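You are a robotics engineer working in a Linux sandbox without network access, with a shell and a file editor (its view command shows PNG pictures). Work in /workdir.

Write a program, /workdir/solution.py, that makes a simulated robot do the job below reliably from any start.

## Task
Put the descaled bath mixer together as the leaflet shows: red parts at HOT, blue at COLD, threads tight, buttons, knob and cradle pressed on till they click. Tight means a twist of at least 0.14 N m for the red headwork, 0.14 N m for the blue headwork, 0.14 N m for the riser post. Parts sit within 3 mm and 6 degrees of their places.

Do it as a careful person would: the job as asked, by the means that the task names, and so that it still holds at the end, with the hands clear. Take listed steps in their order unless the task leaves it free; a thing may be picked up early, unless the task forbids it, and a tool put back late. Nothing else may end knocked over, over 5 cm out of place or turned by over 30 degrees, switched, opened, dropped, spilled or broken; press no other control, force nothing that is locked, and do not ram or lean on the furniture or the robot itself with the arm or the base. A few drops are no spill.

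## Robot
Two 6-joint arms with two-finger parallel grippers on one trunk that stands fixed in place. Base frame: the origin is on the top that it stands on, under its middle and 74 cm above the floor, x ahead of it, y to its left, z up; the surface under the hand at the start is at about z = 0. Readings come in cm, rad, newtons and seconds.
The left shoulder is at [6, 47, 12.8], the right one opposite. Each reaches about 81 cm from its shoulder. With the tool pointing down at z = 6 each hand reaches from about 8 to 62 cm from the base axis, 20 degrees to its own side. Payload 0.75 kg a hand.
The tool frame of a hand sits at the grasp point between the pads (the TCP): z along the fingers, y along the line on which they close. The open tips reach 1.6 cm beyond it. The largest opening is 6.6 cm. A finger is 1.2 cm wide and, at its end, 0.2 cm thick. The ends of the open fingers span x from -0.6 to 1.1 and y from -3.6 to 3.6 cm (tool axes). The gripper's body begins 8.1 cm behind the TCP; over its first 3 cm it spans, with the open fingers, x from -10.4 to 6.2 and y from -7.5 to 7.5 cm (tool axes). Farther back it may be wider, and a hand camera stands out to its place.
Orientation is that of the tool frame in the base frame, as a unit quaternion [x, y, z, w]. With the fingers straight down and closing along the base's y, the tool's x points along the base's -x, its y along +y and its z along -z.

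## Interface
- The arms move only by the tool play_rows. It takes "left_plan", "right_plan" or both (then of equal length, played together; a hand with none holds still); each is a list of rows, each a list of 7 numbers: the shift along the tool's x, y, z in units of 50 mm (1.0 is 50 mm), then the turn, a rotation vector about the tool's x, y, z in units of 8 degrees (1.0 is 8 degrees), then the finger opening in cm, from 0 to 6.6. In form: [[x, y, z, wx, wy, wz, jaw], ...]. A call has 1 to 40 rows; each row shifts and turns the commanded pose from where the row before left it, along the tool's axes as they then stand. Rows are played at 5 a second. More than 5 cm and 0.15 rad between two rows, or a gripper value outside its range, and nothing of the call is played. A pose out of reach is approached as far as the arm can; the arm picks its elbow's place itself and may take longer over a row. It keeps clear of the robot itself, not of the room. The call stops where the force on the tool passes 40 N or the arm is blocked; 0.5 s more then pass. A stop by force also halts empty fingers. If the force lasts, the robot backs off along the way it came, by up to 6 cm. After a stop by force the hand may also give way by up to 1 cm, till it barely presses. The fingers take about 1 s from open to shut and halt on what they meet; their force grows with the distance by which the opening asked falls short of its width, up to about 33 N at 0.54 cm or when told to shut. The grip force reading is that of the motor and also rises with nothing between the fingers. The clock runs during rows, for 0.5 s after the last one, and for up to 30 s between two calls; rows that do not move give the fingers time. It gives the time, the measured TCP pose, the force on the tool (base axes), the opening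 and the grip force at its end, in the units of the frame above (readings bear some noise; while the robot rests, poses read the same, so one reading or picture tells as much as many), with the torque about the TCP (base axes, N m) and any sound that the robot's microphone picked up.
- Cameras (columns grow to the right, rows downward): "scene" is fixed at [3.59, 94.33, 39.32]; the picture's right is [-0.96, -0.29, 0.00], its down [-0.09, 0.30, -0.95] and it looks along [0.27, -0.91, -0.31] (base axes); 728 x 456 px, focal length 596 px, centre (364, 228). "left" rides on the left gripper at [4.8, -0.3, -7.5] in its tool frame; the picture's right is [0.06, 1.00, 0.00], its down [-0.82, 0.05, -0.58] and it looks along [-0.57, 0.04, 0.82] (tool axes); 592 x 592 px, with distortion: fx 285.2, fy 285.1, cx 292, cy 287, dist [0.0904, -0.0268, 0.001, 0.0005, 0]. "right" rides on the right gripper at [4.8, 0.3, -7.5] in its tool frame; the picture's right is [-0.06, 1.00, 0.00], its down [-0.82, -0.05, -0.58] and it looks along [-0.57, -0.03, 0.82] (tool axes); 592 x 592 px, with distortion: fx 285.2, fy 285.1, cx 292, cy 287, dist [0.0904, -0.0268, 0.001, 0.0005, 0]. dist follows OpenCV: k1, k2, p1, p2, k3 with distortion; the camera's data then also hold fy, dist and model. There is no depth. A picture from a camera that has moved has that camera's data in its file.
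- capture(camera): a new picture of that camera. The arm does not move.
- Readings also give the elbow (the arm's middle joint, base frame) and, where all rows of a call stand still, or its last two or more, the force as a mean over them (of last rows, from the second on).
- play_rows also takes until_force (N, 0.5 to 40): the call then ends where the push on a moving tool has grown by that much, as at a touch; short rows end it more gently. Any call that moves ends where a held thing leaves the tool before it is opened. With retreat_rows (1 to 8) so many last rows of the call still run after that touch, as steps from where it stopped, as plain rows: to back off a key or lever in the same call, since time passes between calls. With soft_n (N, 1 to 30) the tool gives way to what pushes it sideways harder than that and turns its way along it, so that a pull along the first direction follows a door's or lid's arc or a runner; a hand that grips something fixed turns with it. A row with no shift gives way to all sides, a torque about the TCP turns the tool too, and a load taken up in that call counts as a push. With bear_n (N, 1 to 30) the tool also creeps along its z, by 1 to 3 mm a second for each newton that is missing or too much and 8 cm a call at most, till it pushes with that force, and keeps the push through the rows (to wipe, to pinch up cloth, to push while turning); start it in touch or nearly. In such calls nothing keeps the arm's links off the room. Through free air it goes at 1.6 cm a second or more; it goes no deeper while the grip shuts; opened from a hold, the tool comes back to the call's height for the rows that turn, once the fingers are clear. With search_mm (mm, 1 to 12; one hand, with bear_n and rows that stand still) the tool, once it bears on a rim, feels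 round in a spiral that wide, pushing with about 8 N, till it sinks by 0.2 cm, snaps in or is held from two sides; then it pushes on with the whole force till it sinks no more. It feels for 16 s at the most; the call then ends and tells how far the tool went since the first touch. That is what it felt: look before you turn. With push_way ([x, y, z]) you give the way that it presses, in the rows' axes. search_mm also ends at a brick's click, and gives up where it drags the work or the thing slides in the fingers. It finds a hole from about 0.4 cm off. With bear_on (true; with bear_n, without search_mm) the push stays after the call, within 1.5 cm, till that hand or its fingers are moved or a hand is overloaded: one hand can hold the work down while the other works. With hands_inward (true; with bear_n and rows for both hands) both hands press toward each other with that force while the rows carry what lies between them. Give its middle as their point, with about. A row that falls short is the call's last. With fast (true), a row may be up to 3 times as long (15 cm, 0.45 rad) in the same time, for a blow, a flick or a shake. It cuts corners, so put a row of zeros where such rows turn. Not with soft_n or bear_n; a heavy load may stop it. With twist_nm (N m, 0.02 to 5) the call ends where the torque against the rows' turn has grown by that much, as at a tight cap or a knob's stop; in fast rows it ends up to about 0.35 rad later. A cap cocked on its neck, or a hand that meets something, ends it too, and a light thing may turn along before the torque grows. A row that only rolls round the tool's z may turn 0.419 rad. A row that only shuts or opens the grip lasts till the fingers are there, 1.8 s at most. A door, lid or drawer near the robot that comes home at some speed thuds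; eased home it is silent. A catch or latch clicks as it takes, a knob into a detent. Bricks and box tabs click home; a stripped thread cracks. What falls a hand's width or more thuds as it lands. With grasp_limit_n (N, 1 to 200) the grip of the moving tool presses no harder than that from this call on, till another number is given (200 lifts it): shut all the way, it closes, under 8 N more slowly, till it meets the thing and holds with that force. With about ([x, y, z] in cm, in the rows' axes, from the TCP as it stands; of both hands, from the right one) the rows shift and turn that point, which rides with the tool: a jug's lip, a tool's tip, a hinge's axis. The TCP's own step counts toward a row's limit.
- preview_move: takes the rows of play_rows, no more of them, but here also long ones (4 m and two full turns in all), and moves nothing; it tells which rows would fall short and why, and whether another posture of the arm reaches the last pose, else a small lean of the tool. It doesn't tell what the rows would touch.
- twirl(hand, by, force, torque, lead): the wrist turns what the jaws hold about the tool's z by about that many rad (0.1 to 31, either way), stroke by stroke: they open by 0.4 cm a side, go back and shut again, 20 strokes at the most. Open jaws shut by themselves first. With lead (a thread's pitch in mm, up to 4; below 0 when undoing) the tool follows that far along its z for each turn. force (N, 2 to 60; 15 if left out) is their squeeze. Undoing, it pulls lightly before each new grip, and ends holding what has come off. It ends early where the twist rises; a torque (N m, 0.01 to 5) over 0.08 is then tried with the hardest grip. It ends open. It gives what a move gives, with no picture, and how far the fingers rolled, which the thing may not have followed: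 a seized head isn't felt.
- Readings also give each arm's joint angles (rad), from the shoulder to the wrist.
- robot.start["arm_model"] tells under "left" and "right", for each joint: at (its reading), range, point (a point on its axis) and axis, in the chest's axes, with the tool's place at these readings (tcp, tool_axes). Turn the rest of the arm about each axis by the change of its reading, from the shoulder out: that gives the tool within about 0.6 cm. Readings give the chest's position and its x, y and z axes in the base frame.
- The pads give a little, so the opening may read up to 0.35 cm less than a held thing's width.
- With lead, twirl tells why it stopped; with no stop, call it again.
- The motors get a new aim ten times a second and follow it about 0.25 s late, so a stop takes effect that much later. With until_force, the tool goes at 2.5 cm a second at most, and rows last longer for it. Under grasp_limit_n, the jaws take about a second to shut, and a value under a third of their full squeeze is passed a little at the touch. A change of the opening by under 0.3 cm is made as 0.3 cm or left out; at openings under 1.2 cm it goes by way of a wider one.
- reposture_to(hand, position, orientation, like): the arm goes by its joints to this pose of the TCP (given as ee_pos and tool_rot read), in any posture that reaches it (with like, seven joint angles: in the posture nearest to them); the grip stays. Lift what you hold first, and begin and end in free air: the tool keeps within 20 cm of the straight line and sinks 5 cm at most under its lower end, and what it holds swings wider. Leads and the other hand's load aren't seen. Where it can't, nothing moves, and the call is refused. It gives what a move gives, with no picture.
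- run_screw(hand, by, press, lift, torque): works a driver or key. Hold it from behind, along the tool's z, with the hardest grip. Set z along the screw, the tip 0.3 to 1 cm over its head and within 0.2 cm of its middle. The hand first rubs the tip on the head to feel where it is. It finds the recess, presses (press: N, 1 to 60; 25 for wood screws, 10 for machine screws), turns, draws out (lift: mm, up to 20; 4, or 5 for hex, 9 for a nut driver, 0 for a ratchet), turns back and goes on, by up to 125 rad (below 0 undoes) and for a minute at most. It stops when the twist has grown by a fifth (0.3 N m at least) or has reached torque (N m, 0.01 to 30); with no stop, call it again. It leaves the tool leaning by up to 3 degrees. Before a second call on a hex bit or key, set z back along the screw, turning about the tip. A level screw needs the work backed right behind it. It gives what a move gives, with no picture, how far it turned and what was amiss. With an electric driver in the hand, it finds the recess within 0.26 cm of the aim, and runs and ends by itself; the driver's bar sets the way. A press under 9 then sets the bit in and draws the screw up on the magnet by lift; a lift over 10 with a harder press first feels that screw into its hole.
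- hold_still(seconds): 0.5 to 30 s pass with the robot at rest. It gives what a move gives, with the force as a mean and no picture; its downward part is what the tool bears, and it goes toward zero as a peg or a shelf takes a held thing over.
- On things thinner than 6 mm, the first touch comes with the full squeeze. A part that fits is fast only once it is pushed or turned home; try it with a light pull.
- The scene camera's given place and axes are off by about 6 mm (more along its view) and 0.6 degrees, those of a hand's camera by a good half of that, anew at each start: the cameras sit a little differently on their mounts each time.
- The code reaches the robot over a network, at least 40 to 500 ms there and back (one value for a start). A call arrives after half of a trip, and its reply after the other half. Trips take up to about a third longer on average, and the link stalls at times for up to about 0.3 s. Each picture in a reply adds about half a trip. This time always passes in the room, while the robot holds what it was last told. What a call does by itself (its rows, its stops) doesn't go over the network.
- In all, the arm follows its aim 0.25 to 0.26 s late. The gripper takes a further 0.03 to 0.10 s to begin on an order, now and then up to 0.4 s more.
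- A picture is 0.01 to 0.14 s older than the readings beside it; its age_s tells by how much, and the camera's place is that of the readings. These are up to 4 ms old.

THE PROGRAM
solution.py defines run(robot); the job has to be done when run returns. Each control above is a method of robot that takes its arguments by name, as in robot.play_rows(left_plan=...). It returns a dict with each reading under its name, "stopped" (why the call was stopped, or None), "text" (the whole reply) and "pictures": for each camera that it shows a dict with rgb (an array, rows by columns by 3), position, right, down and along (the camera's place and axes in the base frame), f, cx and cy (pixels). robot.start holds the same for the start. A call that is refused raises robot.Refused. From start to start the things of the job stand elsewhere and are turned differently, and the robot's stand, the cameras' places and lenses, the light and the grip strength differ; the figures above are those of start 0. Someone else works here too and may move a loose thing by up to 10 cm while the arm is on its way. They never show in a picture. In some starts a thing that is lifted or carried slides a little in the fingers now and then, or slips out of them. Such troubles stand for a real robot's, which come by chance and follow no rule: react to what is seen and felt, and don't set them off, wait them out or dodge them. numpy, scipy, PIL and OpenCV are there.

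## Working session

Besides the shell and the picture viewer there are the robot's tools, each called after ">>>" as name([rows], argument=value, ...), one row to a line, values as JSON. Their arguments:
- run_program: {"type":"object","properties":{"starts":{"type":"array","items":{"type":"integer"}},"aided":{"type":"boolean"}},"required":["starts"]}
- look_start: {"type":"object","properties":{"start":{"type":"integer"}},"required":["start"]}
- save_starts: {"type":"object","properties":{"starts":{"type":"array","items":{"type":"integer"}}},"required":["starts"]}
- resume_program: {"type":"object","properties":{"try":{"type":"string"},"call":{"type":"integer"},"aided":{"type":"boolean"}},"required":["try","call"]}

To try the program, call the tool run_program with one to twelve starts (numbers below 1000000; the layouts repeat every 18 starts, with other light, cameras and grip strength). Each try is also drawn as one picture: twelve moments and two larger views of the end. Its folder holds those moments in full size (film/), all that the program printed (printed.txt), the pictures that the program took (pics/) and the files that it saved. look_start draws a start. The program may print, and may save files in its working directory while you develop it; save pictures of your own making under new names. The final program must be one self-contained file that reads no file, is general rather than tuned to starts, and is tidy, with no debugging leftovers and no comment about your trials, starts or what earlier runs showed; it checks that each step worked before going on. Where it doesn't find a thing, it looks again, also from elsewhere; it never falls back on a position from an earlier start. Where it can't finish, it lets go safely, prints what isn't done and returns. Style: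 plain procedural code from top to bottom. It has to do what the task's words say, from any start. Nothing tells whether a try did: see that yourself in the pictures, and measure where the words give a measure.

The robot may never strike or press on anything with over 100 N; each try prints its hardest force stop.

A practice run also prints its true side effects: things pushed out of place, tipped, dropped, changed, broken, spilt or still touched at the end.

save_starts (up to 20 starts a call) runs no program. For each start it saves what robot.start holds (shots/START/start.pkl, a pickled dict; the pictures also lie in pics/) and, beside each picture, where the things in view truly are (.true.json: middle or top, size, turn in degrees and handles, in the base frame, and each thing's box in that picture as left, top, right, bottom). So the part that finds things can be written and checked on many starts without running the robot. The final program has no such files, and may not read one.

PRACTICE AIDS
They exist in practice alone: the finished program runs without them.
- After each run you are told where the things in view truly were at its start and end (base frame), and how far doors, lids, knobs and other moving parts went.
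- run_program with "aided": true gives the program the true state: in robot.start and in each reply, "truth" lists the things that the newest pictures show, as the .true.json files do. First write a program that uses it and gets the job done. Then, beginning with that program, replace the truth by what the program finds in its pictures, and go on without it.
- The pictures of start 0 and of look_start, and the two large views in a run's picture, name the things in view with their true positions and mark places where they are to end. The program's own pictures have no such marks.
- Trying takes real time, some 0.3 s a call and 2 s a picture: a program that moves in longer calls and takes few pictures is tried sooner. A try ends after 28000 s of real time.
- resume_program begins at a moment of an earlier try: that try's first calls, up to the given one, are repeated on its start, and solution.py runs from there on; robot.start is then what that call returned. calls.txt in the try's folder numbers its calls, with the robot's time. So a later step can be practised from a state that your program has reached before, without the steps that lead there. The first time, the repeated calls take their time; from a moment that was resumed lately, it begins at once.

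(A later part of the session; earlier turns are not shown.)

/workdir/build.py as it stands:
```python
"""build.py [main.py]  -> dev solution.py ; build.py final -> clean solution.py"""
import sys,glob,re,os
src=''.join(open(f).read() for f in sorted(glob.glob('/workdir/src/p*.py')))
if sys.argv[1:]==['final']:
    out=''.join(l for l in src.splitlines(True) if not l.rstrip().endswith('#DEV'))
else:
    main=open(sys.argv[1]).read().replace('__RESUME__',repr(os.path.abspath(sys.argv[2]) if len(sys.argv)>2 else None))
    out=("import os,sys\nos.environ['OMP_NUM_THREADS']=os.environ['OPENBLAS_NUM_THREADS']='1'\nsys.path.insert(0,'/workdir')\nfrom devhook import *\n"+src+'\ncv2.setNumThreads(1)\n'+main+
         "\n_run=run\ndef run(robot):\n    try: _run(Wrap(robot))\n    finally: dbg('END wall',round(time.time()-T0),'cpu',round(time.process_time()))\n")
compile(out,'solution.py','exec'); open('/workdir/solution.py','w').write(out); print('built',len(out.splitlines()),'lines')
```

View /workdir/v/a.png

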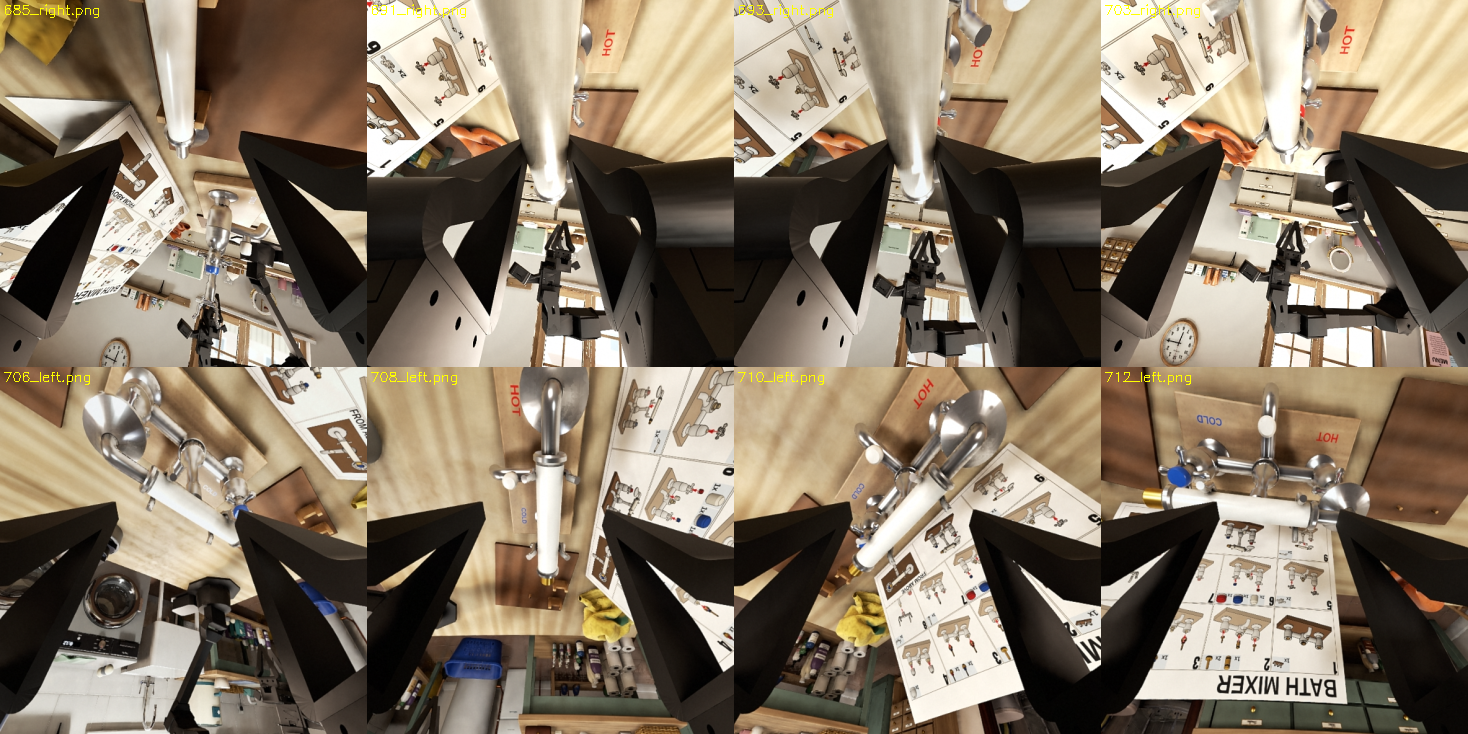

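```bash
cd /workdir
grep -h HEARD runs/016_*/dbg.txt | sed 's/.*HEARD//' | sort | uniq -c | sort -rn | head; python3 build.py m_dev.py; cat m_dev.py | head -40; cat lg.sh st.sh
```

```text
     48  snap
built 2391 lines

NAMES={'mixer':'bath mixer body','jumper':'washer jumper','shroud':'bell shroud','piston':'diverter piston','handle':'cross handle','handset':'shower handset','red button':'red index button','blue button':'blue index button','knob':'diverter knob','riser':'riser post','cradle':'handset cradle'}
def show(v,thing,tag):
    u=project(v,local(v['camera'],points_of(thing)))[0]; c=(u.min(0)+u.max(0))/2; h=np.ptp(u,axis=0).max()*0.75+10
    if tag=='mixer' or h>230: c,h=vec(290,230),230
    s=180/h; M=np.array([[s,0,180-s*c[0]],[0,s,180-s*c[1]]]); im=cv2.warpAffine(v['rgb'][:,:,::-1].copy(),M,(360,360),flags=cv2.INTER_CUBIC)
    for p in outline_points(v,thing['shape'],thing['pose'])[1]@M[:,:2].T+M[:,2]: cv2.circle(im,tuple(np.int32(p*16).tolist()),12,(0,255,0),-1,cv2.LINE_AA,4)
    cv2.imwrite('s%04d_%s.jpg'%(LAST['n'],tag),im)
def tell(hand,thing,tag):
    """true place of the thing on the mixer"""
    if not LAST['truth']: return
    if hand: look(hand)
    T=LAST['truth']; m=[t for t in T if t['name']=='bath mixer body']
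    if m: LAST['m']=m[0]
    if 'm' not in LAST: return
    m=LAST['m']; R=rot_z(np.radians(m['yaw'])); M=(vec(*m['centre'])*vec(1,1,0)+R@vec(0,2.3,0),R)
    p=held_pose(hand)[0] if hand and ARM[hand]['held'] else thing['pose'][0]
    c=[t for t in T if t['name']==NAMES.get(thing['kind'],thing['kind'])]
    if not c: return dbg('TRUE',tag,'unseen')
    t=min(c,key=lambda t:norm(vec(*t['centre'])-p)); q=thing['shape']['quads'].reshape(-1,3); mid=(q.min(0)+q.max(0))/2
    dbg('TRUE',tag,thing['kind'],local(M,vec(*t['centre']))-mid,'tilt',t['tilt'],'yaw',(t['yaw']-m['yaw']+180)%360-180,'mixer',m['centre'],m['yaw'])
RESUME=__RESUME__
def snapshot(goal):
    A={h:{k:v for k,v in ARM[h].items() if k not in('maps','inside')} for h in HANDS}
    T=[dict(t) for t in THINGS]; ids={id(t):n for t,n in zip(THINGS,T)}
    for t in T:
        if t['kind'] in KINDS and t['kind']!='mixer': t['shape']=None
    for h in HANDS:
        if A[h]['held']: A[h]['held']=ids[id(A[h]['held'])]
        if 'plan' in A[h]: A[h]['plan']={k:(True if k=='thing' else v) for k,v in A[h]['plan'].items()}
    pickle.dump((A,T,{k:v for k,v in JOB.items() if k not in('robot','cloud')},[s is goal for s in STEPS].index(True),LAST.get('m')),open('state%04d.pkl'%LAST['n'],'wb'))
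def resume(todo):
    A,T,J,k,m=pickle.load(open(RESUME,'rb'))
    for h in HANDS: ARM[h].update(A[h])
    for t in T: t['shape']=t['shape'] or KINDS[t['kind']][0]
    THINGS[:]=T; JOB.update(J)
    if 'fitted' not in J:
        k+=2*(k>=12); JOB['fitted']={tuple(g['place']):(g['kind'],(g['place']-THREAD_DEPTH*(g['how']=='screw')*UP,EYE)) for g in STEPS[:k]}
    del todo[:k]
    if m: LAST['m']=m
#!/bin/bash
# lg.sh RUN [pattern]  -> filtered log
grep -v "^  " runs/$1/dbg.txt | sed -E 's/ \/ (left|right) joints allow a turn about the tool.s z of: \[[^]]*\]//; s/(left|right) joints allow a turn about the tool.s z of: \[[^]]*\]( \/ )?//' | grep -v "SAYS $" | grep -E "${2:-.}" | cut -c1-${3:-220}
#!/bin/bash
# st.sh RUN KIND -> one-line digest of that step
./lg.sh $1 "" 200 | sed -E 's/\[ +/[/g; s/ +/ /g' | awk -v k="PLAN $2" 'index($0,k){on=1} on{print} on&&/DONE/{exit}' | grep -E "PLAN|seat\?|push|HEARD|PRESS|TURN|DONE|SETBACK|AGAIN|TRUE seated" | head -${3:-16} | sed -E 's/^\[[0-9]+ [0-9]+s\] //; s/push ([0-9]+) .*/p\1/; s/HEARD.*/click/; s/PLAN [a-z ]+ ([0-9.]+) [a-z ]+ (direct|relay) (left|right) (\([^)]*\)).*/\2 \4/; s/seat\? \[[^]]*\] /seat/; s/PRESS.*/PRESS/; s/AGAIN.*/AGAIN/; s/TRUE seated.*tilt (\S+) yaw (\S+).*/T(\1,\2)/' | tr '\n' ' '; echo
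```

>>> run_program(starts=[192,193,194,195,196,197,200,204,206,1021,2031,3040], aided=true)

```text
start 192: the program ran to its end; ended at 1375 s after 660 calls; force stops 0; side effects: none; picture: runs/018_start192/film.png
truly, at the start (base frame, cm): bath mixer body middle [30.2, -4.0, 4.6], turned -173.0 degrees; washer jumper middle [37.1, 22.4, 2.3], turned -34.0 degrees; bell shroud middle [41.8, 17.0, 2.1], turned 96.0 degrees; washer jumper middle [26.0, 25.5, 2.3], turned 88.0 degrees; bell shroud middle [31.3, 24.0, 2.4], turned -82.0 degrees; diverter piston middle [32.9, 34.5, 2.4], turned 112.0 degrees; cross handle middle [27.9, -18.3, 1.0], turned -53.0 degrees; cross handle middle [32.3, -35.7, 1.8], turned -81.0 degrees; shower handset middle [46.0, -32.4, 3.4], turned -81.0 degrees; red headwork middle [48.8, 29.3, 1.3], turned -95.0 degrees; red index button middle [21.0, 22.8, 1.5], turned 44.0 degrees; blue headwork middle [42.9, 25.4, 1.0], turned 22.0 degrees; blue index button middle [21.6, 11.6, 0.7], turned -64.0 degrees; diverter knob middle [29.8, 18.0, 1.9], turned -82.0 degrees; riser post middle [38.3, -30.3, 2.1], turned -143.0 degrees; handset cradle middle [39.4, -38.5, 3.1], turned -81.0 degrees
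truly, at the end (base frame, cm): bath mixer body middle [30.3, -4.5, 4.6], turned -175.0 degrees; bell shroud middle [21.5, -7.6, 10.1], turned 87.0 degrees; bell shroud middle [39.4, -6.1, 10.1], turned -1.0 degrees; diverter piston middle [30.4, -6.8, 8.8], turned 134.0 degrees; cross handle middle [21.5, -7.6, 12.6], turned 7.0 degrees; cross handle middle [39.4, -6.0, 12.6], turned -175.0 degrees; shower handset middle [32.1, -6.7, 19.8], turned -175.0 degrees; red index button middle [39.4, -6.0, 14.3], turned -120.0 degrees; blue index button middle [21.5, -7.6, 14.3], turned -81.0 degrees; diverter knob middle [30.0, -1.2, 9.3], turned 164.0 degrees; riser post middle [30.5, -6.8, 13.6], turned -76.0 degrees; handset cradle middle [30.5, -6.8, 20.0], turned -175.0 degrees; shower parts board middle [38.4, -33.1, 2.2], turned -80.0 degrees; valve parts board middle [30.3, 25.2, 1.0], turned -82.0 degrees

start 193: the program ran to its end; ended at 1508 s after 754 calls; force stops 0; side effects: none; picture: runs/018_start193/film.png
truly, at the start (base frame, cm): bath mixer body middle [33.3, 4.0, 4.6], turned -76.0 degrees; washer jumper middle [37.0, 38.3, 1.7], turned 6.0 degrees; bell shroud middle [34.4, 24.1, 2.4], turned -130.0 degrees; washer jumper middle [24.6, 35.4, 2.3], turned -157.0 degrees; bell shroud middle [27.4, 29.8, 2.4], turned -76.0 degrees; diverter piston middle [35.9, 33.1, 2.4], turned -125.0 degrees; cross handle middle [32.6, -20.6, 1.8], turned -80.0 degrees; cross handle middle [34.0, -29.0, 1.8], turned -80.0 degrees; shower handset middle [47.7, -25.7, 3.4], turned -80.0 degrees; red headwork middle [32.4, 38.3, 4.2], turned -76.0 degrees; red index button middle [15.7, 25.4, 0.7], turned 13.0 degrees; blue headwork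 middle [23.8, 43.2, 1.0], turned 103.0 degrees; blue index button middle [22.9, 18.6, 0.7], turned 78.0 degrees; diverter knob middle [26.5, 23.7, 1.9], turned -76.0 degrees; riser post middle [38.1, -10.3, 1.3], turned 115.0 degrees; handset cradle middle [41.1, -31.8, 3.1], turned -80.0 degrees
truly, at the end (base frame, cm): bath mixer body middle [33.3, 4.1, 4.6], turned -76.0 degrees; bell shroud middle [33.4, 13.4, 10.1], turned -126.0 degrees; bell shroud middle [37.7, -4.1, 10.1], turned -6.0 degrees; cross handle middle [33.4, 13.4, 12.6], turned 14.0 degrees; cross handle middle [37.6, -4.1, 12.6], turned 14.0 degrees; shower handset middle [35.1, 6.0, 19.8], turned -76.0 degrees; red index button middle [33.4, 13.4, 14.3], turned -34.0 degrees; blue index button middle [37.7, -4.1, 14.3], turned 99.0 degrees; diverter knob middle [30.1, 3.3, 9.3], turned -119.0 degrees; riser post middle [35.5, 4.7, 13.6], turned -19.0 degrees; handset cradle middle [35.5, 4.7, 20.0], turned -76.0 degrees; valve parts board middle [26.3, 31.6, 1.0], turned -76.0 degrees; orange towel middle [47.7, 51.2, 2.5], its own corners [[46.0, 59.1, 0.5], [38.6, 47.0, 1.5], [57.6, 48.5, 0.3], [42.9, 56.3, 5.4]], 24% lying open; shower parts board middle [39.9, -26.5, 2.2], turned -80.0 degrees

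start 194: the program ran to its end; ended at 1229 s after 616 calls; force stops 0; side effects: none; picture: runs/018_start194/film.png
truly, at the start (base frame, cm): bath mixer body middle [30.3, -5.4, 4.6], turned 9.0 degrees; washer jumper middle [17.1, 29.2, 2.3], turned -162.0 degrees; bell shroud middle [36.5, 20.6, 2.4], turned 23.0 degrees; washer jumper middle [26.3, 31.3, 2.3], turned 38.0 degrees; bell shroud middle [27.5, 25.1, 2.4], turned -79.0 degrees; diverter piston middle [23.7, 35.1, 2.4], turned -109.0 degrees; cross handle middle [28.7, -21.7, 1.8], turned 113.0 degrees; cross handle middle [29.6, -34.9, 1.8], turned 76.0 degrees; shower handset middle [44.4, -28.3, 3.4], turned -82.0 degrees; red headwork middle [33.0, 33.3, 4.2], turned -79.0 degrees; red index button middle [15.7, 19.2, 1.0], turned -89.0 degrees; blue headwork middle [35.1, 27.7, 2.1], turned -78.0 degrees; blue index button middle [17.7, 6.8, 0.7], turned -158.0 degrees; diverter knob middle [29.6, 19.7, 1.9], turned 144.0 degrees; riser post middle [36.1, -22.9, 6.2], turned -82.0 degrees; handset cradle middle [37.7, -34.3, 3.1], turned -82.0 degrees
truly, at the end (base frame, cm): bath mixer body middle [30.2, -5.4, 4.6], turned 7.0 degrees; bell shroud middle [20.9, -4.3, 10.1], turned -7.0 degrees; bell shroud middle [38.9, -2.0, 10.1], turned -8.0 degrees; diverter piston middle [29.9, -3.2, 8.8], turned -129.0 degrees; cross handle middle [38.8, -1.9, 12.6], turned -174.0 degrees; cross handle middle [21.0, -4.3, 12.6], turned 98.0 degrees; shower handset middle [28.4, -3.3, 19.8], turned 7.0 degrees; red index button middle [21.0, -4.3, 14.3], turned 40.0 degrees; blue index button middle [38.8, -2.0, 14.3], turned -79.0 degrees; diverter knob middle [30.6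, -8.7, 9.3], turned -156.0 degrees; riser post middle [29.9, -3.1, 13.6], turned -68.0 degrees; handset cradle middle [29.9, -3.1, 20.0], turned -173.0 degrees; valve parts board middle [26.6, 26.5, 1.0], turned -79.0 degrees; shower parts board middle [36.6, -28.9, 2.2], turned -82.0 degrees; orange towel middle [48.8, 45.5, 2.5], its own corners [[47.6, 53.4, 0.5], [39.6, 41.7, 1.5], [58.6, 42.3, 0.3], [44.3, 50.8, 5.4]], 24% lying open

start 195: the program ran to its end; ended at 1465 s after 755 calls; force stops 0; side effects: none; picture: runs/018_start195/film.png
truly, at the start (base frame, cm): bath mixer body middle [35.6, -3.4, 4.6], turned -96.0 degrees; washer jumper middle [45.7, 17.9, 2.3], turned -21.0 degrees; bell shroud middle [49.3, 29.3, 2.4], turned -68.0 degrees; washer jumper middle [25.0, 27.4, 0.6], turned -97.0 degrees; bell shroud middle [39.0, 22.8, 2.4], turned -96.0 degrees; diverter piston middle [31.3, 31.6, 2.4], turned 107.0 degrees; cross handle middle [25.3, -21.1, 1.8], turned 151.0 degrees; cross handle middle [23.5, -38.5, 1.8], turned 169.0 degrees; shower handset middle [39.8, -34.6, 3.4], turned -96.0 degrees; red headwork middle [38.7, 36.8, 1.0], turned 88.0 degrees; red index button middle [29.7, 22.8, 1.5], turned 97.0 degrees; blue headwork middle [42.1, 27.6, 2.1], turned -78.0 degrees; blue index button middle [30.4, 18.2, 1.5], turned -96.0 degrees; diverter knob middle [39.2, 16.7, 1.9], turned 76.0 degrees; riser post middle [33.1, -27.3, 6.2], turned -96.0 degrees; handset cradle middle [31.8, -38.7, 3.1], turned -96.0 degrees
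truly, at the end (base frame, cm): bath mixer body middle [35.5, -3.4, 4.6], turned -95.0 degrees; bell shroud middle [36.9, -12.6, 10.1], turned -179.0 degrees; bell shroud middle [38.7, 5.3, 10.1], turned -115.0 degrees; cross handle middle [38.6, 5.3, 12.6], turned -96.0 degrees; cross handle middle [37.0, -12.6, 12.6], turned -96.0 degrees; shower handset middle [37.9, -2.1, 19.8], turned -95.0 degrees; red index button middle [38.6, 5.4, 14.3], turned 136.0 degrees; blue index button middle [36.9, -12.5, 14.3], turned 19.0 degrees; diverter knob middle [32.2, -3.1, 9.3], turned 58.0 degrees; riser post middle [37.8, -3.6, 13.6], turned -81.0 degrees; handset cradle middle [37.8, -3.6, 20.0], turned -94.0 degrees; shower parts board middle [32.0, -33.3, 2.2], turned -97.0 degrees; valve parts board middle [38.6, 24.4, 1.0], turned -96.0 degrees; yellow t-shirt middle [53.5, -48.8, 3.1], its own corners (two of the hem, then the upper outer ends) [[50.2, -49.6, 0.9], [52.7, -50.5, 0.1], [58.4, -57.9, 0.1], [51.8, -38.5, 0.2]], the middle of its top edge [58.0, -47.6, 0.2], 22% lying open

start 196: the program ran to its end; ended at 1444 s after 669 calls; force stops 0; side effects: none; picture: runs/018_start196/film.png
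truly, at the start (base frame, cm): bath mixer body middle [32.4, -1.2, 4.6], turned -127.0 degrees; washer jumper middle [35.8, 33.2, 2.3], turned -166.0 degrees; bell shroud middle [29.3, 34.6, 2.4], turned -78.0 degrees; washer jumper middle [22.0, 30.0, 2.3], turned -78.0 degrees; bell shroud middle [30.7, 27.7, 2.4], turned -78.0 degrees; diverter piston middle [39.4, 39.6, 1.6], turned -178.0 degrees; cross handle middle [33.7, -22.2, 1.8], turned -78.0 degrees; cross handle middle [32.2, -31.3, 1.8], turned 177.0 degrees; shower handset middle [49.0, -26.8, 3.4], turned -78.0 degrees; red headwork middle [33.7, 39.7, 2.1], turned 150.0 degrees; red index button middle [23.0, 25.1, 1.5], turned -78.0 degrees; blue headwork middle [34.0, 22.5, 2.1], turned -170.0 degrees; blue index button middle [21.5, 16.1, 1.0], turned -25.0 degrees; diverter knob middle [29.5, 21.6, 1.9], turned -78.0 degrees; riser post middle [40.3, -21.9, 6.2], turned -78.0 degrees; handset cradle middle [42.6, -33.1, 3.1], turned -78.0 degrees
truly, at the end (base frame, cm): bath mixer body middle [32.3, -1.2, 4.6], turned -127.0 degrees; bell shroud middle [28.7, -9.8, 10.1], turned -24.0 degrees; bell shroud middle [39.6, 4.6, 10.1], turned -28.0 degrees; cross handle middle [28.8, -9.8, 12.6], turned -127.0 degrees; cross handle middle [39.6, 4.6, 12.6], turned 144.0 degrees; shower handset middle [35.1, -1.3, 19.8], turned -127.0 degrees; red index button middle [39.6, 4.7, 14.3], turned -25.0 degrees; blue index button middle [28.8, -9.8, 14.3], turned 174.0 degrees; diverter knob middle [29.7, 0.8, 9.3], turned -93.0 degrees; riser post middle [34.2, -2.5, 13.6], turned -89.0 degrees; handset cradle middle [34.2, -2.5, 20.0], turned -127.0 degrees; valve parts board middle [29.7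, 29.0, 1.0], turned -78.0 degrees; shower parts board middle [41.3, -27.8, 2.2], turned -79.0 degrees; orange towel middle [51.8, 48.2, 2.5], its own corners [[50.5, 56.2, 0.5], [42.6, 44.4, 1.5], [61.7, 45.1, 0.3], [47.3, 53.5, 5.4]], 24% lying open

start 197: the program ran to its end; ended at 1360 s after 724 calls; force stops 0; side effects: none; picture: runs/018_start197/film.png
truly, at the start (base frame, cm): bath mixer body middle [38.0, 3.7, 4.6], turned -87.0 degrees; washer jumper middle [28.7, 38.3, 2.3], turned -87.0 degrees; bell shroud middle [34.8, 39.3, 2.4], turned 41.0 degrees; washer jumper middle [28.9, 33.8, 2.3], turned -87.0 degrees; bell shroud middle [34.5, 29.6, 2.4], turned -150.0 degrees; diverter piston middle [25.6, 43.6, 0.8], turned -178.0 degrees; cross handle middle [32.6, -21.1, 1.8], turned -89.0 degrees; cross handle middle [31.0, -30.8, 1.8], turned -88.0 degrees; shower handset middle [46.7, -28.5, 3.4], turned -89.0 degrees; red headwork middle [41.5, 41.3, 2.1], turned 152.0 degrees; red index button middle [29.2, 28.8, 1.5], turned -87.0 degrees; blue headwork middle [42.5, 23.3, 2.1], turned -149.0 degrees; blue index button middle [24.7, 21.8, 0.7], turned -59.0 degrees; diverter knob middle [34.2, 22.7, 1.9], turned 37.0 degrees; riser post middle [39.1, -22.0, 6.2], turned -89.0 degrees; handset cradle middle [39.3, -33.5, 3.1], turned -89.0 degrees
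truly, at the end (base frame, cm): bath mixer body middle [38.0, 3.8, 4.6], turned -88.0 degrees; bell shroud middle [40.6, -5.2, 10.1], turned 90.0 degrees; bell shroud middle [40.0, 12.9, 10.1], turned -158.0 degrees; cross handle middle [40.6, -5.1, 12.6], turned 2.0 degrees; cross handle middle [40.0, 12.8, 12.6], turned 93.0 degrees; shower handset middle [40.3, 5.2, 19.8], turned -89.0 degrees; red index button middle [40.0, 12.9, 14.3], turned -121.0 degrees; blue index button middle [40.6, -5.1, 14.3], turned 48.0 degrees; diverter knob middle [34.7, 3.7, 9.3], turned -138.0 degrees; riser post middle [40.3, 3.9, 13.6], turned 143.0 degrees; handset cradle middle [40.3, 3.9, 20.0], turned -89.0 degrees; valve parts board middle [36.6, 31.7, 1.0], turned -87.0 degrees; shower parts board middle [38.9, -28.1, 2.2], turned -90.0 degrees; orange towel middle [61.2, 47.3, 2.5], its own corners [[61.1, 55.4, 0.5], [51.5, 45.0, 1.5], [70.5, 42.8, 0.3], [57.5, 53.2, 5.4]], 24% lying open

start 200: the program ran to its end; ended at 1561 s after 676 calls; force stops 0; side effects: none; picture: runs/018_start200/film.png
truly, at the start (base frame, cm): bath mixer body middle [27.8, -1.1, 4.6], turned 117.0 degrees; washer jumper middle [10.0, 22.6, 0.6], turned -71.0 degrees; bell shroud middle [20.6, 33.4, 2.4], turned -147.0 degrees; washer jumper middle [16.1, 25.6, 2.3], turned -76.0 degrees; bell shroud middle [23.4, 23.9, 2.4], turned 115.0 degrees; diverter piston middle [28.5, 35.2, 2.4], turned 140.0 degrees; cross handle middle [28.4, -25.8, 1.8], turned 162.0 degrees; cross handle middle [30.9, -39.4, 1.8], turned 155.0 degrees; shower handset middle [45.9, -29.8, 3.4], turned -76.0 degrees; red headwork middle [33.3, 33.6, 1.3], turned 40.0 degrees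; red index button middle [13.7, 19.5, 1.1], turned -45.0 degrees; blue headwork middle [31.7, 25.5, 4.2], turned -76.0 degrees; blue index button middle [16.2, 14.4, 1.5], turned 90.0 degrees; diverter knob middle [24.1, 17.6, 1.9], turned -76.0 degrees; riser post middle [37.0, -25.3, 6.2], turned -76.0 degrees; handset cradle middle [39.9, -36.4, 3.1], turned -76.0 degrees
truly, at the end (base frame, cm): bath mixer body middle [27.9, -1.1, 4.6], turned 117.0 degrees; bell shroud middle [29.9, -10.2, 10.1], turned -168.0 degrees; cross handle middle [21.7, 5.9, 12.6], turned -153.0 degrees; cross handle middle [29.9, -10.1, 12.6], turned -154.0 degrees; shower handset middle [26.5, -3.6, 19.8], turned 116.0 degrees; red index button middle [29.9, -10.1, 14.3], turned 57.0 degrees; blue index button middle [21.7, 5.9, 14.3], turned -141.0 degrees; diverter knob middle [30.8, 0.4, 9.3], turned -134.0 degrees; riser post middle [25.8, -2.1, 13.6], turned -30.0 degrees; handset cradle middle [25.8, -2.1, 20.0], turned 117.0 degrees; valve parts board middle [23.6, 25.1, 1.0], turned -75.0 degrees; orange towel middle [45.0, 45.3, 2.5], its own corners [[43.3, 53.2, 0.5], [36.0, 41.0, 1.5], [55.0, 42.7, 0.3], [40.2, 50.3, 5.4]], 24% lying open; shower parts board middle [38.3, -31.2, 2.2], turned -76.0 degrees

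start 204: the program ran to its end; ended at 1266 s after 623 calls; force stops 0; side effects: none; picture: runs/018_start204/film.png
truly, at the start (base frame, cm): bath mixer body middle [24.8, 1.1, 4.6], turned -165.0 degrees; washer jumper middle [22.4, 39.4, 0.6], turned 8.0 degrees; bell shroud middle [31.3, 28.8, 2.4], turned -156.0 degrees; washer jumper middle [25.4, 31.5, 2.3], turned 158.0 degrees; bell shroud middle [18.2, 28.6, 2.1], turned 39.0 degrees; diverter piston middle [38.3, 25.9, 2.4], turned -162.0 degrees; cross handle middle [24.1, -24.5, 1.8], turned 0.0 degrees; cross handle middle [21.4, -34.0, 1.8], turned 100.0 degrees; shower handset middle [37.6, -32.9, 3.4], turned -90.0 degrees; red headwork middle [37.4, 31.7, 4.2], turned -90.0 degrees; red index button middle [23.1, 22.2, 1.5], turned 134.0 degrees; blue headwork middle [38.2, 18.9, 2.1], turned 53.0 degrees; blue index button middle [17.9, 16.8, 1.0], turned 88.0 degrees; diverter knob middle [28.1, 19.0, 1.9], turned -90.0 degrees; riser post middle [30.0, -26.4, 6.2], turned -90.0 degrees; handset cradle middle [30.1, -37.9, 3.1], turned -90.0 degrees
truly, at the end (base frame, cm): bath mixer body middle [25.0, 1.3, 4.6], turned -165.0 degrees; bell shroud middle [16.8, -3.4, 10.1], turned 68.0 degrees; diverter piston middle [25.5, -1.0, 8.8], turned 168.0 degrees; cross handle middle [16.9, -3.3, 12.6], turned -76.0 degrees; shower handset middle [26.9, -0.7, 19.8], turned -166.0 degrees; blue index button middle [16.9, -3.3, 14.3], turned 106.0 degrees; diverter knob middle [24.1, 4.4, 9.3], turned -107.0 degrees; handset cradle middle [25.6, -1.0, 20.0], turned -165.0 degrees; shower parts board middle [29.8, -32.4, 2.2], turned -90.0 degrees; valve parts board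 middle [29.9, 26.2, 1.0], turned -90.0 degrees; yellow t-shirt middle [52.4, -44.9, 3.1], its own corners (two of the hem, then the upper outer ends) [[49.3, -46.1, 0.9], [51.8, -46.7, 0.1], [58.3, -53.5, 0.1], [49.7, -34.9, 0.2]], the middle of its top edge [56.8, -43.3, 0.2], 22% lying open; orange towel middle [55.3, 40.6, 2.5], its own corners [[55.6, 48.6, 0.5], [45.5, 38.7, 1.5], [64.3, 35.5, 0.3], [51.9, 46.6, 5.4]], 24% lying open

start 206: the program ran to its end; ended at 992 s after 448 calls; force stops 0; side effects: none; picture: runs/018_start206/film.png
truly, at the start (base frame, cm): bath mixer body middle [27.7, 4.2, 4.6], turned -16.0 degrees; washer jumper middle [40.4, 42.4, 2.3], turned -74.0 degrees; bell shroud middle [26.9, 45.2, 2.0], turned -53.0 degrees; washer jumper middle [36.4, 36.5, 2.3], turned -147.0 degrees; bell shroud middle [34.0, 31.9, 2.4], turned -93.0 degrees; diverter piston middle [39.9, 28.8, 2.4], turned 132.0 degrees; cross handle middle [22.7, -15.3, 1.8], turned -100.0 degrees; cross handle middle [21.2, -23.6, 1.8], turned -100.0 degrees; shower handset middle [35.1, -25.2, 3.4], turned -100.0 degrees; red headwork middle [45.2, 39.9, 2.1], turned 33.0 degrees; red index button middle [27.4, 29.9, 1.5], turned -73.0 degrees; blue headwork middle [22.3, 35.3, 2.1], turned 175.0 degrees; blue index button middle [20.6, 27.3, 0.7], turned -73.0 degrees; diverter knob middle [31.2, 26.4, 1.9], turned -93.0 degrees; riser post middle [28.9, -17.4, 6.2], turned -100.0 degrees; handset cradle middle [26.8, -28.8, 3.1], turned -100.0 degrees
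truly, at the end (base frame, cm): bath mixer body middle [27.7, 4.3, 4.6], turned -16.0 degrees; bell shroud middle [37.1, 4.0, 10.1], turned 144.0 degrees; bell shroud middle [19.8, 9.0, 10.1], turned -143.0 degrees; diverter piston middle [28.4, 6.5, 8.8], turned 104.0 degrees; cross handle middle [21.4, -5.0, 1.0], turned 178.0 degrees; cross handle middle [19.7, 9.0, 12.6], turned 74.0 degrees; shower handset middle [35.1, -25.2, 3.4], turned -100.0 degrees; red headwork middle [19.7, 9.0, 11.1], turned 18.0 degrees; red index button middle [27.4, 29.9, 1.5], turned -73.0 degrees; blue headwork middle [37.0, 4.1, 11.1], turned 70.0 degrees; blue index button middle [20.6, 27.3, 0.7], turned -73.0 degrees; diverter knob middle [31.2, 26.4, 1.9], turned -93.0 degrees; riser post middle [28.9, -17.4, 6.2], turned -100.0 degrees; handset cradle middle [26.8, -28.7, 3.1], turned -100.0 degrees; valve parts board middle [33.5, 33.5, 1.0], turned -93.0 degrees; shower parts board middle [27.8, -23.3, 2.2], turned -100.0 degrees
Not done (there is no way to take the handle): handle, knob, red button, handle, blue button, handle, riser, cradle, handset

start 1021: the program ran to its end; ended at 1314 s after 640 calls; force stops 0; side effects: none; picture: runs/018_start1021/film.png
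truly, at the start (base frame, cm): bath mixer body middle [33.3, 4.0, 4.6], turned -76.0 degrees; washer jumper middle [37.0, 38.3, 1.7], turned 6.0 degrees; bell shroud middle [34.4, 24.1, 2.4], turned -130.0 degrees; washer jumper middle [24.6, 35.4, 2.3], turned -157.0 degrees; bell shroud middle [27.4, 29.8, 2.4], turned -76.0 degrees; diverter piston middle [35.9, 33.1, 2.4], turned -125.0 degrees; cross handle middle [32.6, -20.6, 1.8], turned -80.0 degrees; cross handle middle [34.0, -29.0, 1.8], turned -80.0 degrees; shower handset middle [47.7, -25.7, 3.4], turned -80.0 degrees; red headwork middle [32.4, 38.3, 4.2], turned -76.0 degrees; red index button middle [15.7, 25.4, 0.7], turned 13.0 degrees; blue headwork middle [23.8, 43.2, 1.0], turned 103.0 degrees; blue index button middle [22.9, 18.6, 0.7], turned 78.0 degrees; diverter knob middle [26.5, 23.7, 1.9], turned -76.0 degrees; riser post middle [38.1, -10.3, 1.3], turned 115.0 degrees; handset cradle middle [41.1, -31.8, 3.1], turned -80.0 degrees
truly, at the end (base frame, cm): bath mixer body middle [33.1, 3.9, 4.6], turned -77.0 degrees; bell shroud middle [33.4, 13.1, 10.1], turned -121.0 degrees; bell shroud middle [37.3, -4.4, 10.1], turned -12.0 degrees; cross handle middle [33.3, 13.2, 12.6], turned 15.0 degrees; cross handle middle [37.4, -4.3, 12.6], turned 13.0 degrees; shower handset middle [35.0, 5.9, 19.8], turned -77.0 degrees; red index button middle [33.3, 13.2, 14.3], turned -34.0 degrees; blue index button middle [37.4, -4.3, 14.3], turned 97.0 degrees; diverter knob middle [29.9, 3.2, 9.3], turned -123.0 degrees; riser post middle [35.4, 4.4, 13.6], turned 59.0 degrees; handset cradle middle [35.4, 4.4, 20.0], turned -76.0 degrees; valve parts board middle [26.5, 31.1, 1.0],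 turned -76.0 degrees; orange towel middle [47.7, 51.2, 2.5], its own corners [[46.0, 59.1, 0.5], [38.6, 47.0, 1.5], [57.6, 48.5, 0.3], [42.9, 56.3, 5.4]], 24% lying open; shower parts board middle [39.7, -26.5, 2.2], turned -81.0 degrees

start 2031: the program ran to its end; ended at 1686 s after 746 calls; force stops 0; side effects: none; picture: runs/018_start2031/film.png
truly, at the start (base frame, cm): bath mixer body middle [35.6, -3.4, 4.6], turned -96.0 degrees; washer jumper middle [45.7, 17.9, 2.3], turned -21.0 degrees; bell shroud middle [49.3, 29.3, 2.4], turned -68.0 degrees; washer jumper middle [25.0, 27.4, 0.6], turned -97.0 degrees; bell shroud middle [39.0, 22.8, 2.4], turned -96.0 degrees; diverter piston middle [31.3, 31.6, 2.4], turned 107.0 degrees; cross handle middle [25.3, -21.1, 1.8], turned 151.0 degrees; cross handle middle [23.5, -38.5, 1.8], turned 169.0 degrees; shower handset middle [39.8, -34.6, 3.4], turned -96.0 degrees; red headwork middle [38.7, 36.8, 1.0], turned 88.0 degrees; red index button middle [29.7, 22.8, 1.5], turned 97.0 degrees; blue headwork middle [42.1, 27.6, 2.1], turned -78.0 degrees; blue index button middle [30.4, 18.2, 1.5], turned -96.0 degrees; diverter knob middle [39.2, 16.7, 1.9], turned 76.0 degrees; riser post middle [33.1, -27.3, 6.2], turned -96.0 degrees; handset cradle middle [31.8, -38.7, 3.1], turned -96.0 degrees
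truly, at the end (base frame, cm): bath mixer body middle [35.4, -3.3, 4.6], turned -95.0 degrees; bell shroud middle [38.5, 5.4, 10.1], turned -95.0 degrees; bell shroud middle [37.0, -12.6, 10.1], turned -44.0 degrees; diverter piston middle [37.7, -3.5, 8.8], turned 29.0 degrees; cross handle middle [38.5, 5.4, 12.6], turned -96.0 degrees; cross handle middle [37.0, -12.5, 12.6], turned -96.0 degrees; shower handset middle [39.8, -34.6, 3.4], turned -96.0 degrees; red index button middle [38.4, 5.5, 14.3], turned -50.0 degrees; blue index button middle [36.9, -12.5, 14.3], turned 18.0 degrees; diverter knob middle [32.1, -3.0, 9.3], turned 61.0 degrees; riser post middle [33.1, -27.3, 6.2], turned -96.0 degrees; handset cradle middle [31.9, -38.7, 3.1], turned -96.0 degrees; shower parts board middle [32.4, -33.3, 2.2], turned -96.0 degrees; valve parts board middle [38.6, 24.4, 1.0], turned -96.0 degrees; yellow t-shirt middle [53.5, -48.8, 3.1], its own corners (two of the hem, then the upper outer ends) [[50.2, -49.6, 0.9], [52.7, -50.5, 0.1], [58.4, -57.9, 0.1], [51.8, -38.5, 0.2]], the middle of its top edge [58.0, -47.6, 0.2], 22% lying open
Not done (a thing was not found): riser, cradle, handset

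start 3040: the program ran to its end; ended at 1335 s after 632 calls; force stops 0; side effects: none; picture: runs/018_start3040/film.png
truly, at the start (base frame, cm): bath mixer body middle [32.4, -1.2, 4.6], turned -127.0 degrees; washer jumper middle [35.8, 33.2, 2.3], turned -166.0 degrees; bell shroud middle [29.3, 34.6, 2.4], turned -78.0 degrees; washer jumper middle [22.0, 30.0, 2.3], turned -78.0 degrees; bell shroud middle [30.7, 27.7, 2.4], turned -78.0 degrees; diverter piston middle [39.4, 39.6, 1.6], turned -178.0 degrees; cross handle middle [33.7, -22.2, 1.8], turned -78.0 degrees; cross handle middle [32.2, -31.3, 1.8], turned 177.0 degrees; shower handset middle [49.0, -26.8, 3.4], turned -78.0 degrees; red headwork middle [33.7, 39.7, 2.1], turned 150.0 degrees; red index button middle [23.0, 25.1, 1.5], turned -78.0 degrees; blue headwork middle [34.0, 22.5, 2.1], turned -170.0 degrees; blue index button middle [21.5, 16.1, 1.0], turned -25.0 degrees; diverter knob middle [29.5, 21.6, 1.9], turned -78.0 degrees; riser post middle [40.3, -21.9, 6.2], turned -78.0 degrees; handset cradle middle [42.6, -33.1, 3.1], turned -78.0 degrees
truly, at the end (base frame, cm): bath mixer body middle [32.2, -1.3, 4.6], turned -127.0 degrees; bell shroud middle [28.8, -9.9, 10.1], turned 36.0 degrees; bell shroud middle [39.5, 4.5, 10.1], turned -33.0 degrees; cross handle middle [28.8, -9.8, 12.6], turned -127.0 degrees; cross handle middle [39.5, 4.6, 12.6], turned 144.0 degrees; shower handset middle [34.9, -1.6, 19.8], turned -127.0 degrees; red index button middle [39.5, 4.6, 14.3], turned -19.0 degrees; blue index button middle [28.7, -9.9, 14.3], turned -49.0 degrees; diverter knob middle [29.6, 0.7, 9.3], turned -94.0 degrees; riser post middle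 [34.1, -2.6, 13.6], turned -61.0 degrees; handset cradle middle [34.1, -2.6, 20.0], turned 53.0 degrees; valve parts board middle [29.8, 29.0, 1.0], turned -78.0 degrees; shower parts board middle [41.1, -27.9, 2.2], turned -79.0 degrees; orange towel middle [51.8, 48.2, 2.5], its own corners [[50.5, 56.2, 0.5], [42.6, 44.4, 1.5], [61.7, 45.1, 0.3], [47.3, 53.5, 5.4]], 24% lying open
```

```bash
cd /workdir; ./lg.sh 018_start206 "" 190 | awk '/DONE 8 /{on=1} on' | grep -v "bring\|mixer \[" | head -70
```

```text
[351 733s] DONE 8 None
[351 733s] PLAN handle 2.73 handle direct right (0, 0.35, 20) [ 22.83 -15.52   1.8 ]
[353 742s] part handle [-0.23  0.41  0.2  -0.35  0.35  0.63] [0.71 1.   1.  ]
[355 746s] at part [-0.24  0.53  0.31] [0.  0.1 1.7]
[356 747s] opening 2.24
[358 752s] stopped stopped in row 8 (right hand): the held thing left the tool; the commanded pose is now the measured one
[358 752s] SETBACK stopped in row 8 (right hand): the held thing left the tool; the commanded pose is now the measured one
[367 771s] AGAIN handle 4 [0.16 0.01 0.33] [0.17 0.29 4.  ]
[367 771s] FOUND handle [21.33 -4.96  1.01] 180 0.673
[367 771s] PLAN handle inf
[367 771s] SETBACK there is no way to take the handle
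[375 793s] AGAIN handle 4 [ 0.03 -0.04  0.05] [0.68 1.   4.  ]
[375 793s] FOUND handle [21.33 -4.98  1.06] 179 0.688
[375 793s] PLAN handle inf
[375 793s] SETBACK there is no way to take the handle
[383 814s] AGAIN handle 4 [-0.02  0.    0.05] [0.69 1.   4.  ]
[383 814s] FOUND handle [21.33 -4.98  1.07] 179 0.686
[383 814s] PLAN handle inf
[383 814s] SETBACK there is no way to take the handle
[391 834s] AGAIN handle 4 [-0.    0.01  0.03] [0.68 1.   4.  ]
[391 834s] FOUND handle [21.31 -4.97  1.06] 179 0.683
[391 834s] PLAN handle inf
[391 834s] SETBACK there is no way to take the handle
[399 855s] AGAIN handle 4 [ 0.01 -0.    0.02] [0.69 1.   4.  ]
[399 855s] FOUND handle [21.33 -4.98  1.03] 179 0.69
[399 855s] PLAN handle inf
[399 855s] SETBACK there is no way to take the handle
[407 876s] AGAIN handle 4 [-0.   -0.01  0.05] [0.69 1.   4.  ]
[407 876s] FOUND handle [21.32 -4.99  1.08] 179 0.691
[407 876s] PLAN handle inf
[407 876s] SETBACK there is no way to take the handle
[415 896s] AGAIN handle 4 [0.   0.02 0.02] [0.68 1.   4.  ]
[415 896s] FOUND handle [21.32 -4.97  1.03] 179 0.683
[415 896s] PLAN handle inf
[415 896s] SETBACK there is no way to take the handle
[423 918s] AGAIN handle 4 [-0.01  0.    0.05] [0.68 1.   4.  ]
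[423 918s] FOUND handle [21.31 -4.97  1.07] 179 0.685
[423 918s] PLAN handle inf
[423 918s] SETBACK there is no way to take the handle
[431 940s] AGAIN handle 4 [0.01 0.   0.02] [0.68 1.   4.  ]
[431 940s] FOUND handle [21.32 -4.97  1.04] 179 0.676
[431 940s] PLAN handle inf
[431 940s] SETBACK there is no way to take the handle
[439 960s] AGAIN handle 4 [-0.   -0.01  0.03] [0.68 1.   4.  ]
[439 960s] FOUND handle [21.31 -4.98  1.04] 179 0.683
[439 960s] PLAN handle inf
[439 960s] SETBACK there is no way to take the handle
[447 981s] AGAIN handle 4 [0.01 0.   0.02] [0.68 1.   4.  ]
[447 981s] FOUND handle [21.32 -4.97  1.03] 179 0.681
[447 981s] PLAN handle inf
[447 981s] SETBACK there is no way to take the handle
[447 981s] DONE 8 there is no way to take the handle
[448 992s] END wall 2260 cpu 150
```

```bash
cd /workdir; ./lg.sh 018_start2031 "" 190 | head -14;  ./lg.sh 018_start2031 "" 190 | awk '/DONE 14 /{on=1} on' | head -30; grep "riser" runs/018_start2031/dbg.txt | head -40 | cut -c1-200
```

```text
[38 71s] fingers left [ 0.18  0.19 -0.09] [-0.   -0.15  0.03] 0.795
[38 71s] fingers right [ 0.16 -0.05 -0.33] [-0.04  0.04 -0.06] 0.795
[38 71s] support [152  96 132 160  75  61  98 245 269 200 102 211 233  91  91 109 278 196]
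[38 71s] level 0.00152 -0.00457 -0.0288 [ 0.   -0.03 -0.02 -0.01  0.01  0.05]
[38 71s] knob end -0.8
[38 71s] missing ['handle', 'handle', 'riser']
[76 190s] PLAN piston 1.26 piston direct left (1, 0, -20) [31.1  31.77  2.4 ]
[79 228s] part piston [ 0.69  0.3   0.23  0.28 -0.21  1.04] [0.73 0.95 1.  ]
[79 228s] TRUE take piston [-34.36 -10.23   0.8 ] tilt 0 yaw -157 mixer [35.6, -3.4, 4.6] -96
[81 232s] at part [-1.11  0.79  0.61] [0.  0.8 1.6]
[82 234s] opening 1.51
[85 240s] held [ 0.36 -0.26 -0.64  0.3   0.69 -0.78] [ 0.73  0.73 39.74] [0]
[85 240s] mixer [-1.07 -0.3  -0.51 -0.26  0.12  0.03] 0.647
[86 242s] bring 2.80 [-0.39  0.05  2.81] [ 3.9 -7.   1.4]
[517 1081s] DONE 14 None
[745 1658s] DONE 14 a thing was not found
[746 1686s] END wall 3943 cpu 330
  [38 71s] likely riser [38.8 23.2  0.8] [0. 0. 1.] 0.549
  [38 71s] likely riser [37.94 19.89  2.7 ] [ 0.27  0.96 -0.1 ] 0.44
  [38 71s] likely riser [36.45 24.92  2.7 ] [ 0.81 -0.57 -0.1 ] 0.41
  [38 71s] guess riser [40.91 21.88  2.4 ] 0.169 [0.23 0.73 5.  ] False
  [38 71s] likely riser [37.25 24.12  2.7 ] [ 0.81 -0.57 -0.1 ] 0.506
  [38 71s] likely riser [37.8  24.58  2.7 ] [ 0.52 -0.85 -0.1 ] 0.365
  [38 71s] guess riser [41.18 21.44  2.06] 0.229 [0.3  0.76 5.  ] False
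  [38 71s] likely riser [ 11.56 -36.42   1.9 ] [-0.94 -0.33 -0.1 ] 0.492
  [38 71s] likely riser [ 10.62 -34.86   1.9 ] [-0.73 -0.68 -0.1 ] 0.421
  [38 71s] likely riser [ 11.62 -37.64   1.9 ] [-0.99  0.07 -0.1 ] 0.362
  [38 71s] guess riser [  6.24 -38.7    0.79] 0.243 [0.28 0.87 3.  ] False
  [38 71s] likely riser [ 11.56 -36.42   1.9 ] [-0.94 -0.33 -0.1 ] 0.492
  [38 71s] likely riser [ 10.62 -34.86   1.9 ] [-0.73 -0.68 -0.1 ] 0.421
  [38 71s] likely riser [ 11.62 -37.64   1.9 ] [-0.99  0.07 -0.1 ] 0.362
  [38 71s] guess riser [  6.24 -38.7    0.79] 0.243 [0.28 0.87 3.  ] False
  [38 71s] likely riser [ 47.38 -17.66   1.9 ] [ 0.14 -0.99 -0.1 ] 0.441
  [38 71s] likely riser [ 46.5  -26.19   1.9 ] [ 0.4   0.91 -0.1 ] 0.39
  [38 71s] likely riser [ 47.6 -23.2   0. ] [0. 0. 1.] 0.39
  [38 71s] likely riser [ 45.4  -19.02   1.9 ] [ 0.52 -0.85 -0.1 ] 0.345
  [38 71s] likely riser [ 48.   -26.44   1.9 ] [ 0.    0.99 -0.1 ] 0.319
  [38 71s] guess riser [ 49.14 -21.     1.07] 0.145 [0.38 0.38 5.  ] True
  [38 71s] likely riser [  9.56 -36.42   1.9 ] [-0.94 -0.33 -0.1 ] 0.436
  [38 71s] likely riser [  9.02 -36.06   1.9 ] [-0.73 -0.68 -0.1 ] 0.379
  [38 71s] likely riser [  9.22 -37.64   1.9 ] [-0.99  0.07 -0.1 ] 0.335
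  [38 71s] guess riser [  4.05 -37.26   1.38] 0.235 [0.32 0.73 2.  ] False
  [38 71s] likely riser [ 13.56 -36.42   1.9 ] [-0.94 -0.33 -0.1 ] 0.429
  [38 71s] likely riser [ 11.42 -32.86   1.9 ] [-0.73 -0.68 -0.1 ] 0.37
  [38 71s] likely riser [ 14.02 -38.04   1.9 ] [-0.99  0.07 -0.1 ] 0.338
  [38 71s] likely riser [  5.6  -35.75   1.9 ] [ 0.88 -0.46 -0.1 ] 0.319
  [38 71s] guess riser [  8.91 -37.25   1.74] 0.213 [0.3 0.7 2. ] False
  [38 71s] likely riser [47.78 28.06  1.9 ] [ 0.73  0.68 -0.1 ] 0.427
  [38 71s] likely riser [47.36 29.46  1.9 ] [ 0.97  0.2  -0.1 ] 0.378
  [38 71s] likely riser [50.4 29.6  0. ] [0. 0. 1.] 0.358
  [38 71s] likely riser [56.82 30.04  1.9 ] [-0.99 -0.07 -0.1 ] 0.348
  [38 71s] likely riser [46.96 30.14  1.9 ] [ 0.97 -0.2  -0.1 ] 0.314
  [38 71s] guess riser [50.9  31.61  1.96] 0.137 [0.3  0.45 5.  ] False
  [38 71s] likely riser [ 47.38 -19.66   1.9 ] [ 0.14 -0.99 -0.1 ] 0.422
  [38 71s] likely riser [ 47.6 -24.8   0. ] [0. 0. 1.] 0.382
  [38 71s] likely riser [ 45.4  -28.98   1.9 ] [ 0.52  0.85 -0.1 ] 0.351
  [38 71s] likely riser [ 43.65 -28.52   1.9 ] [ 0.81  0.57 -0.1 ] 0.312
```

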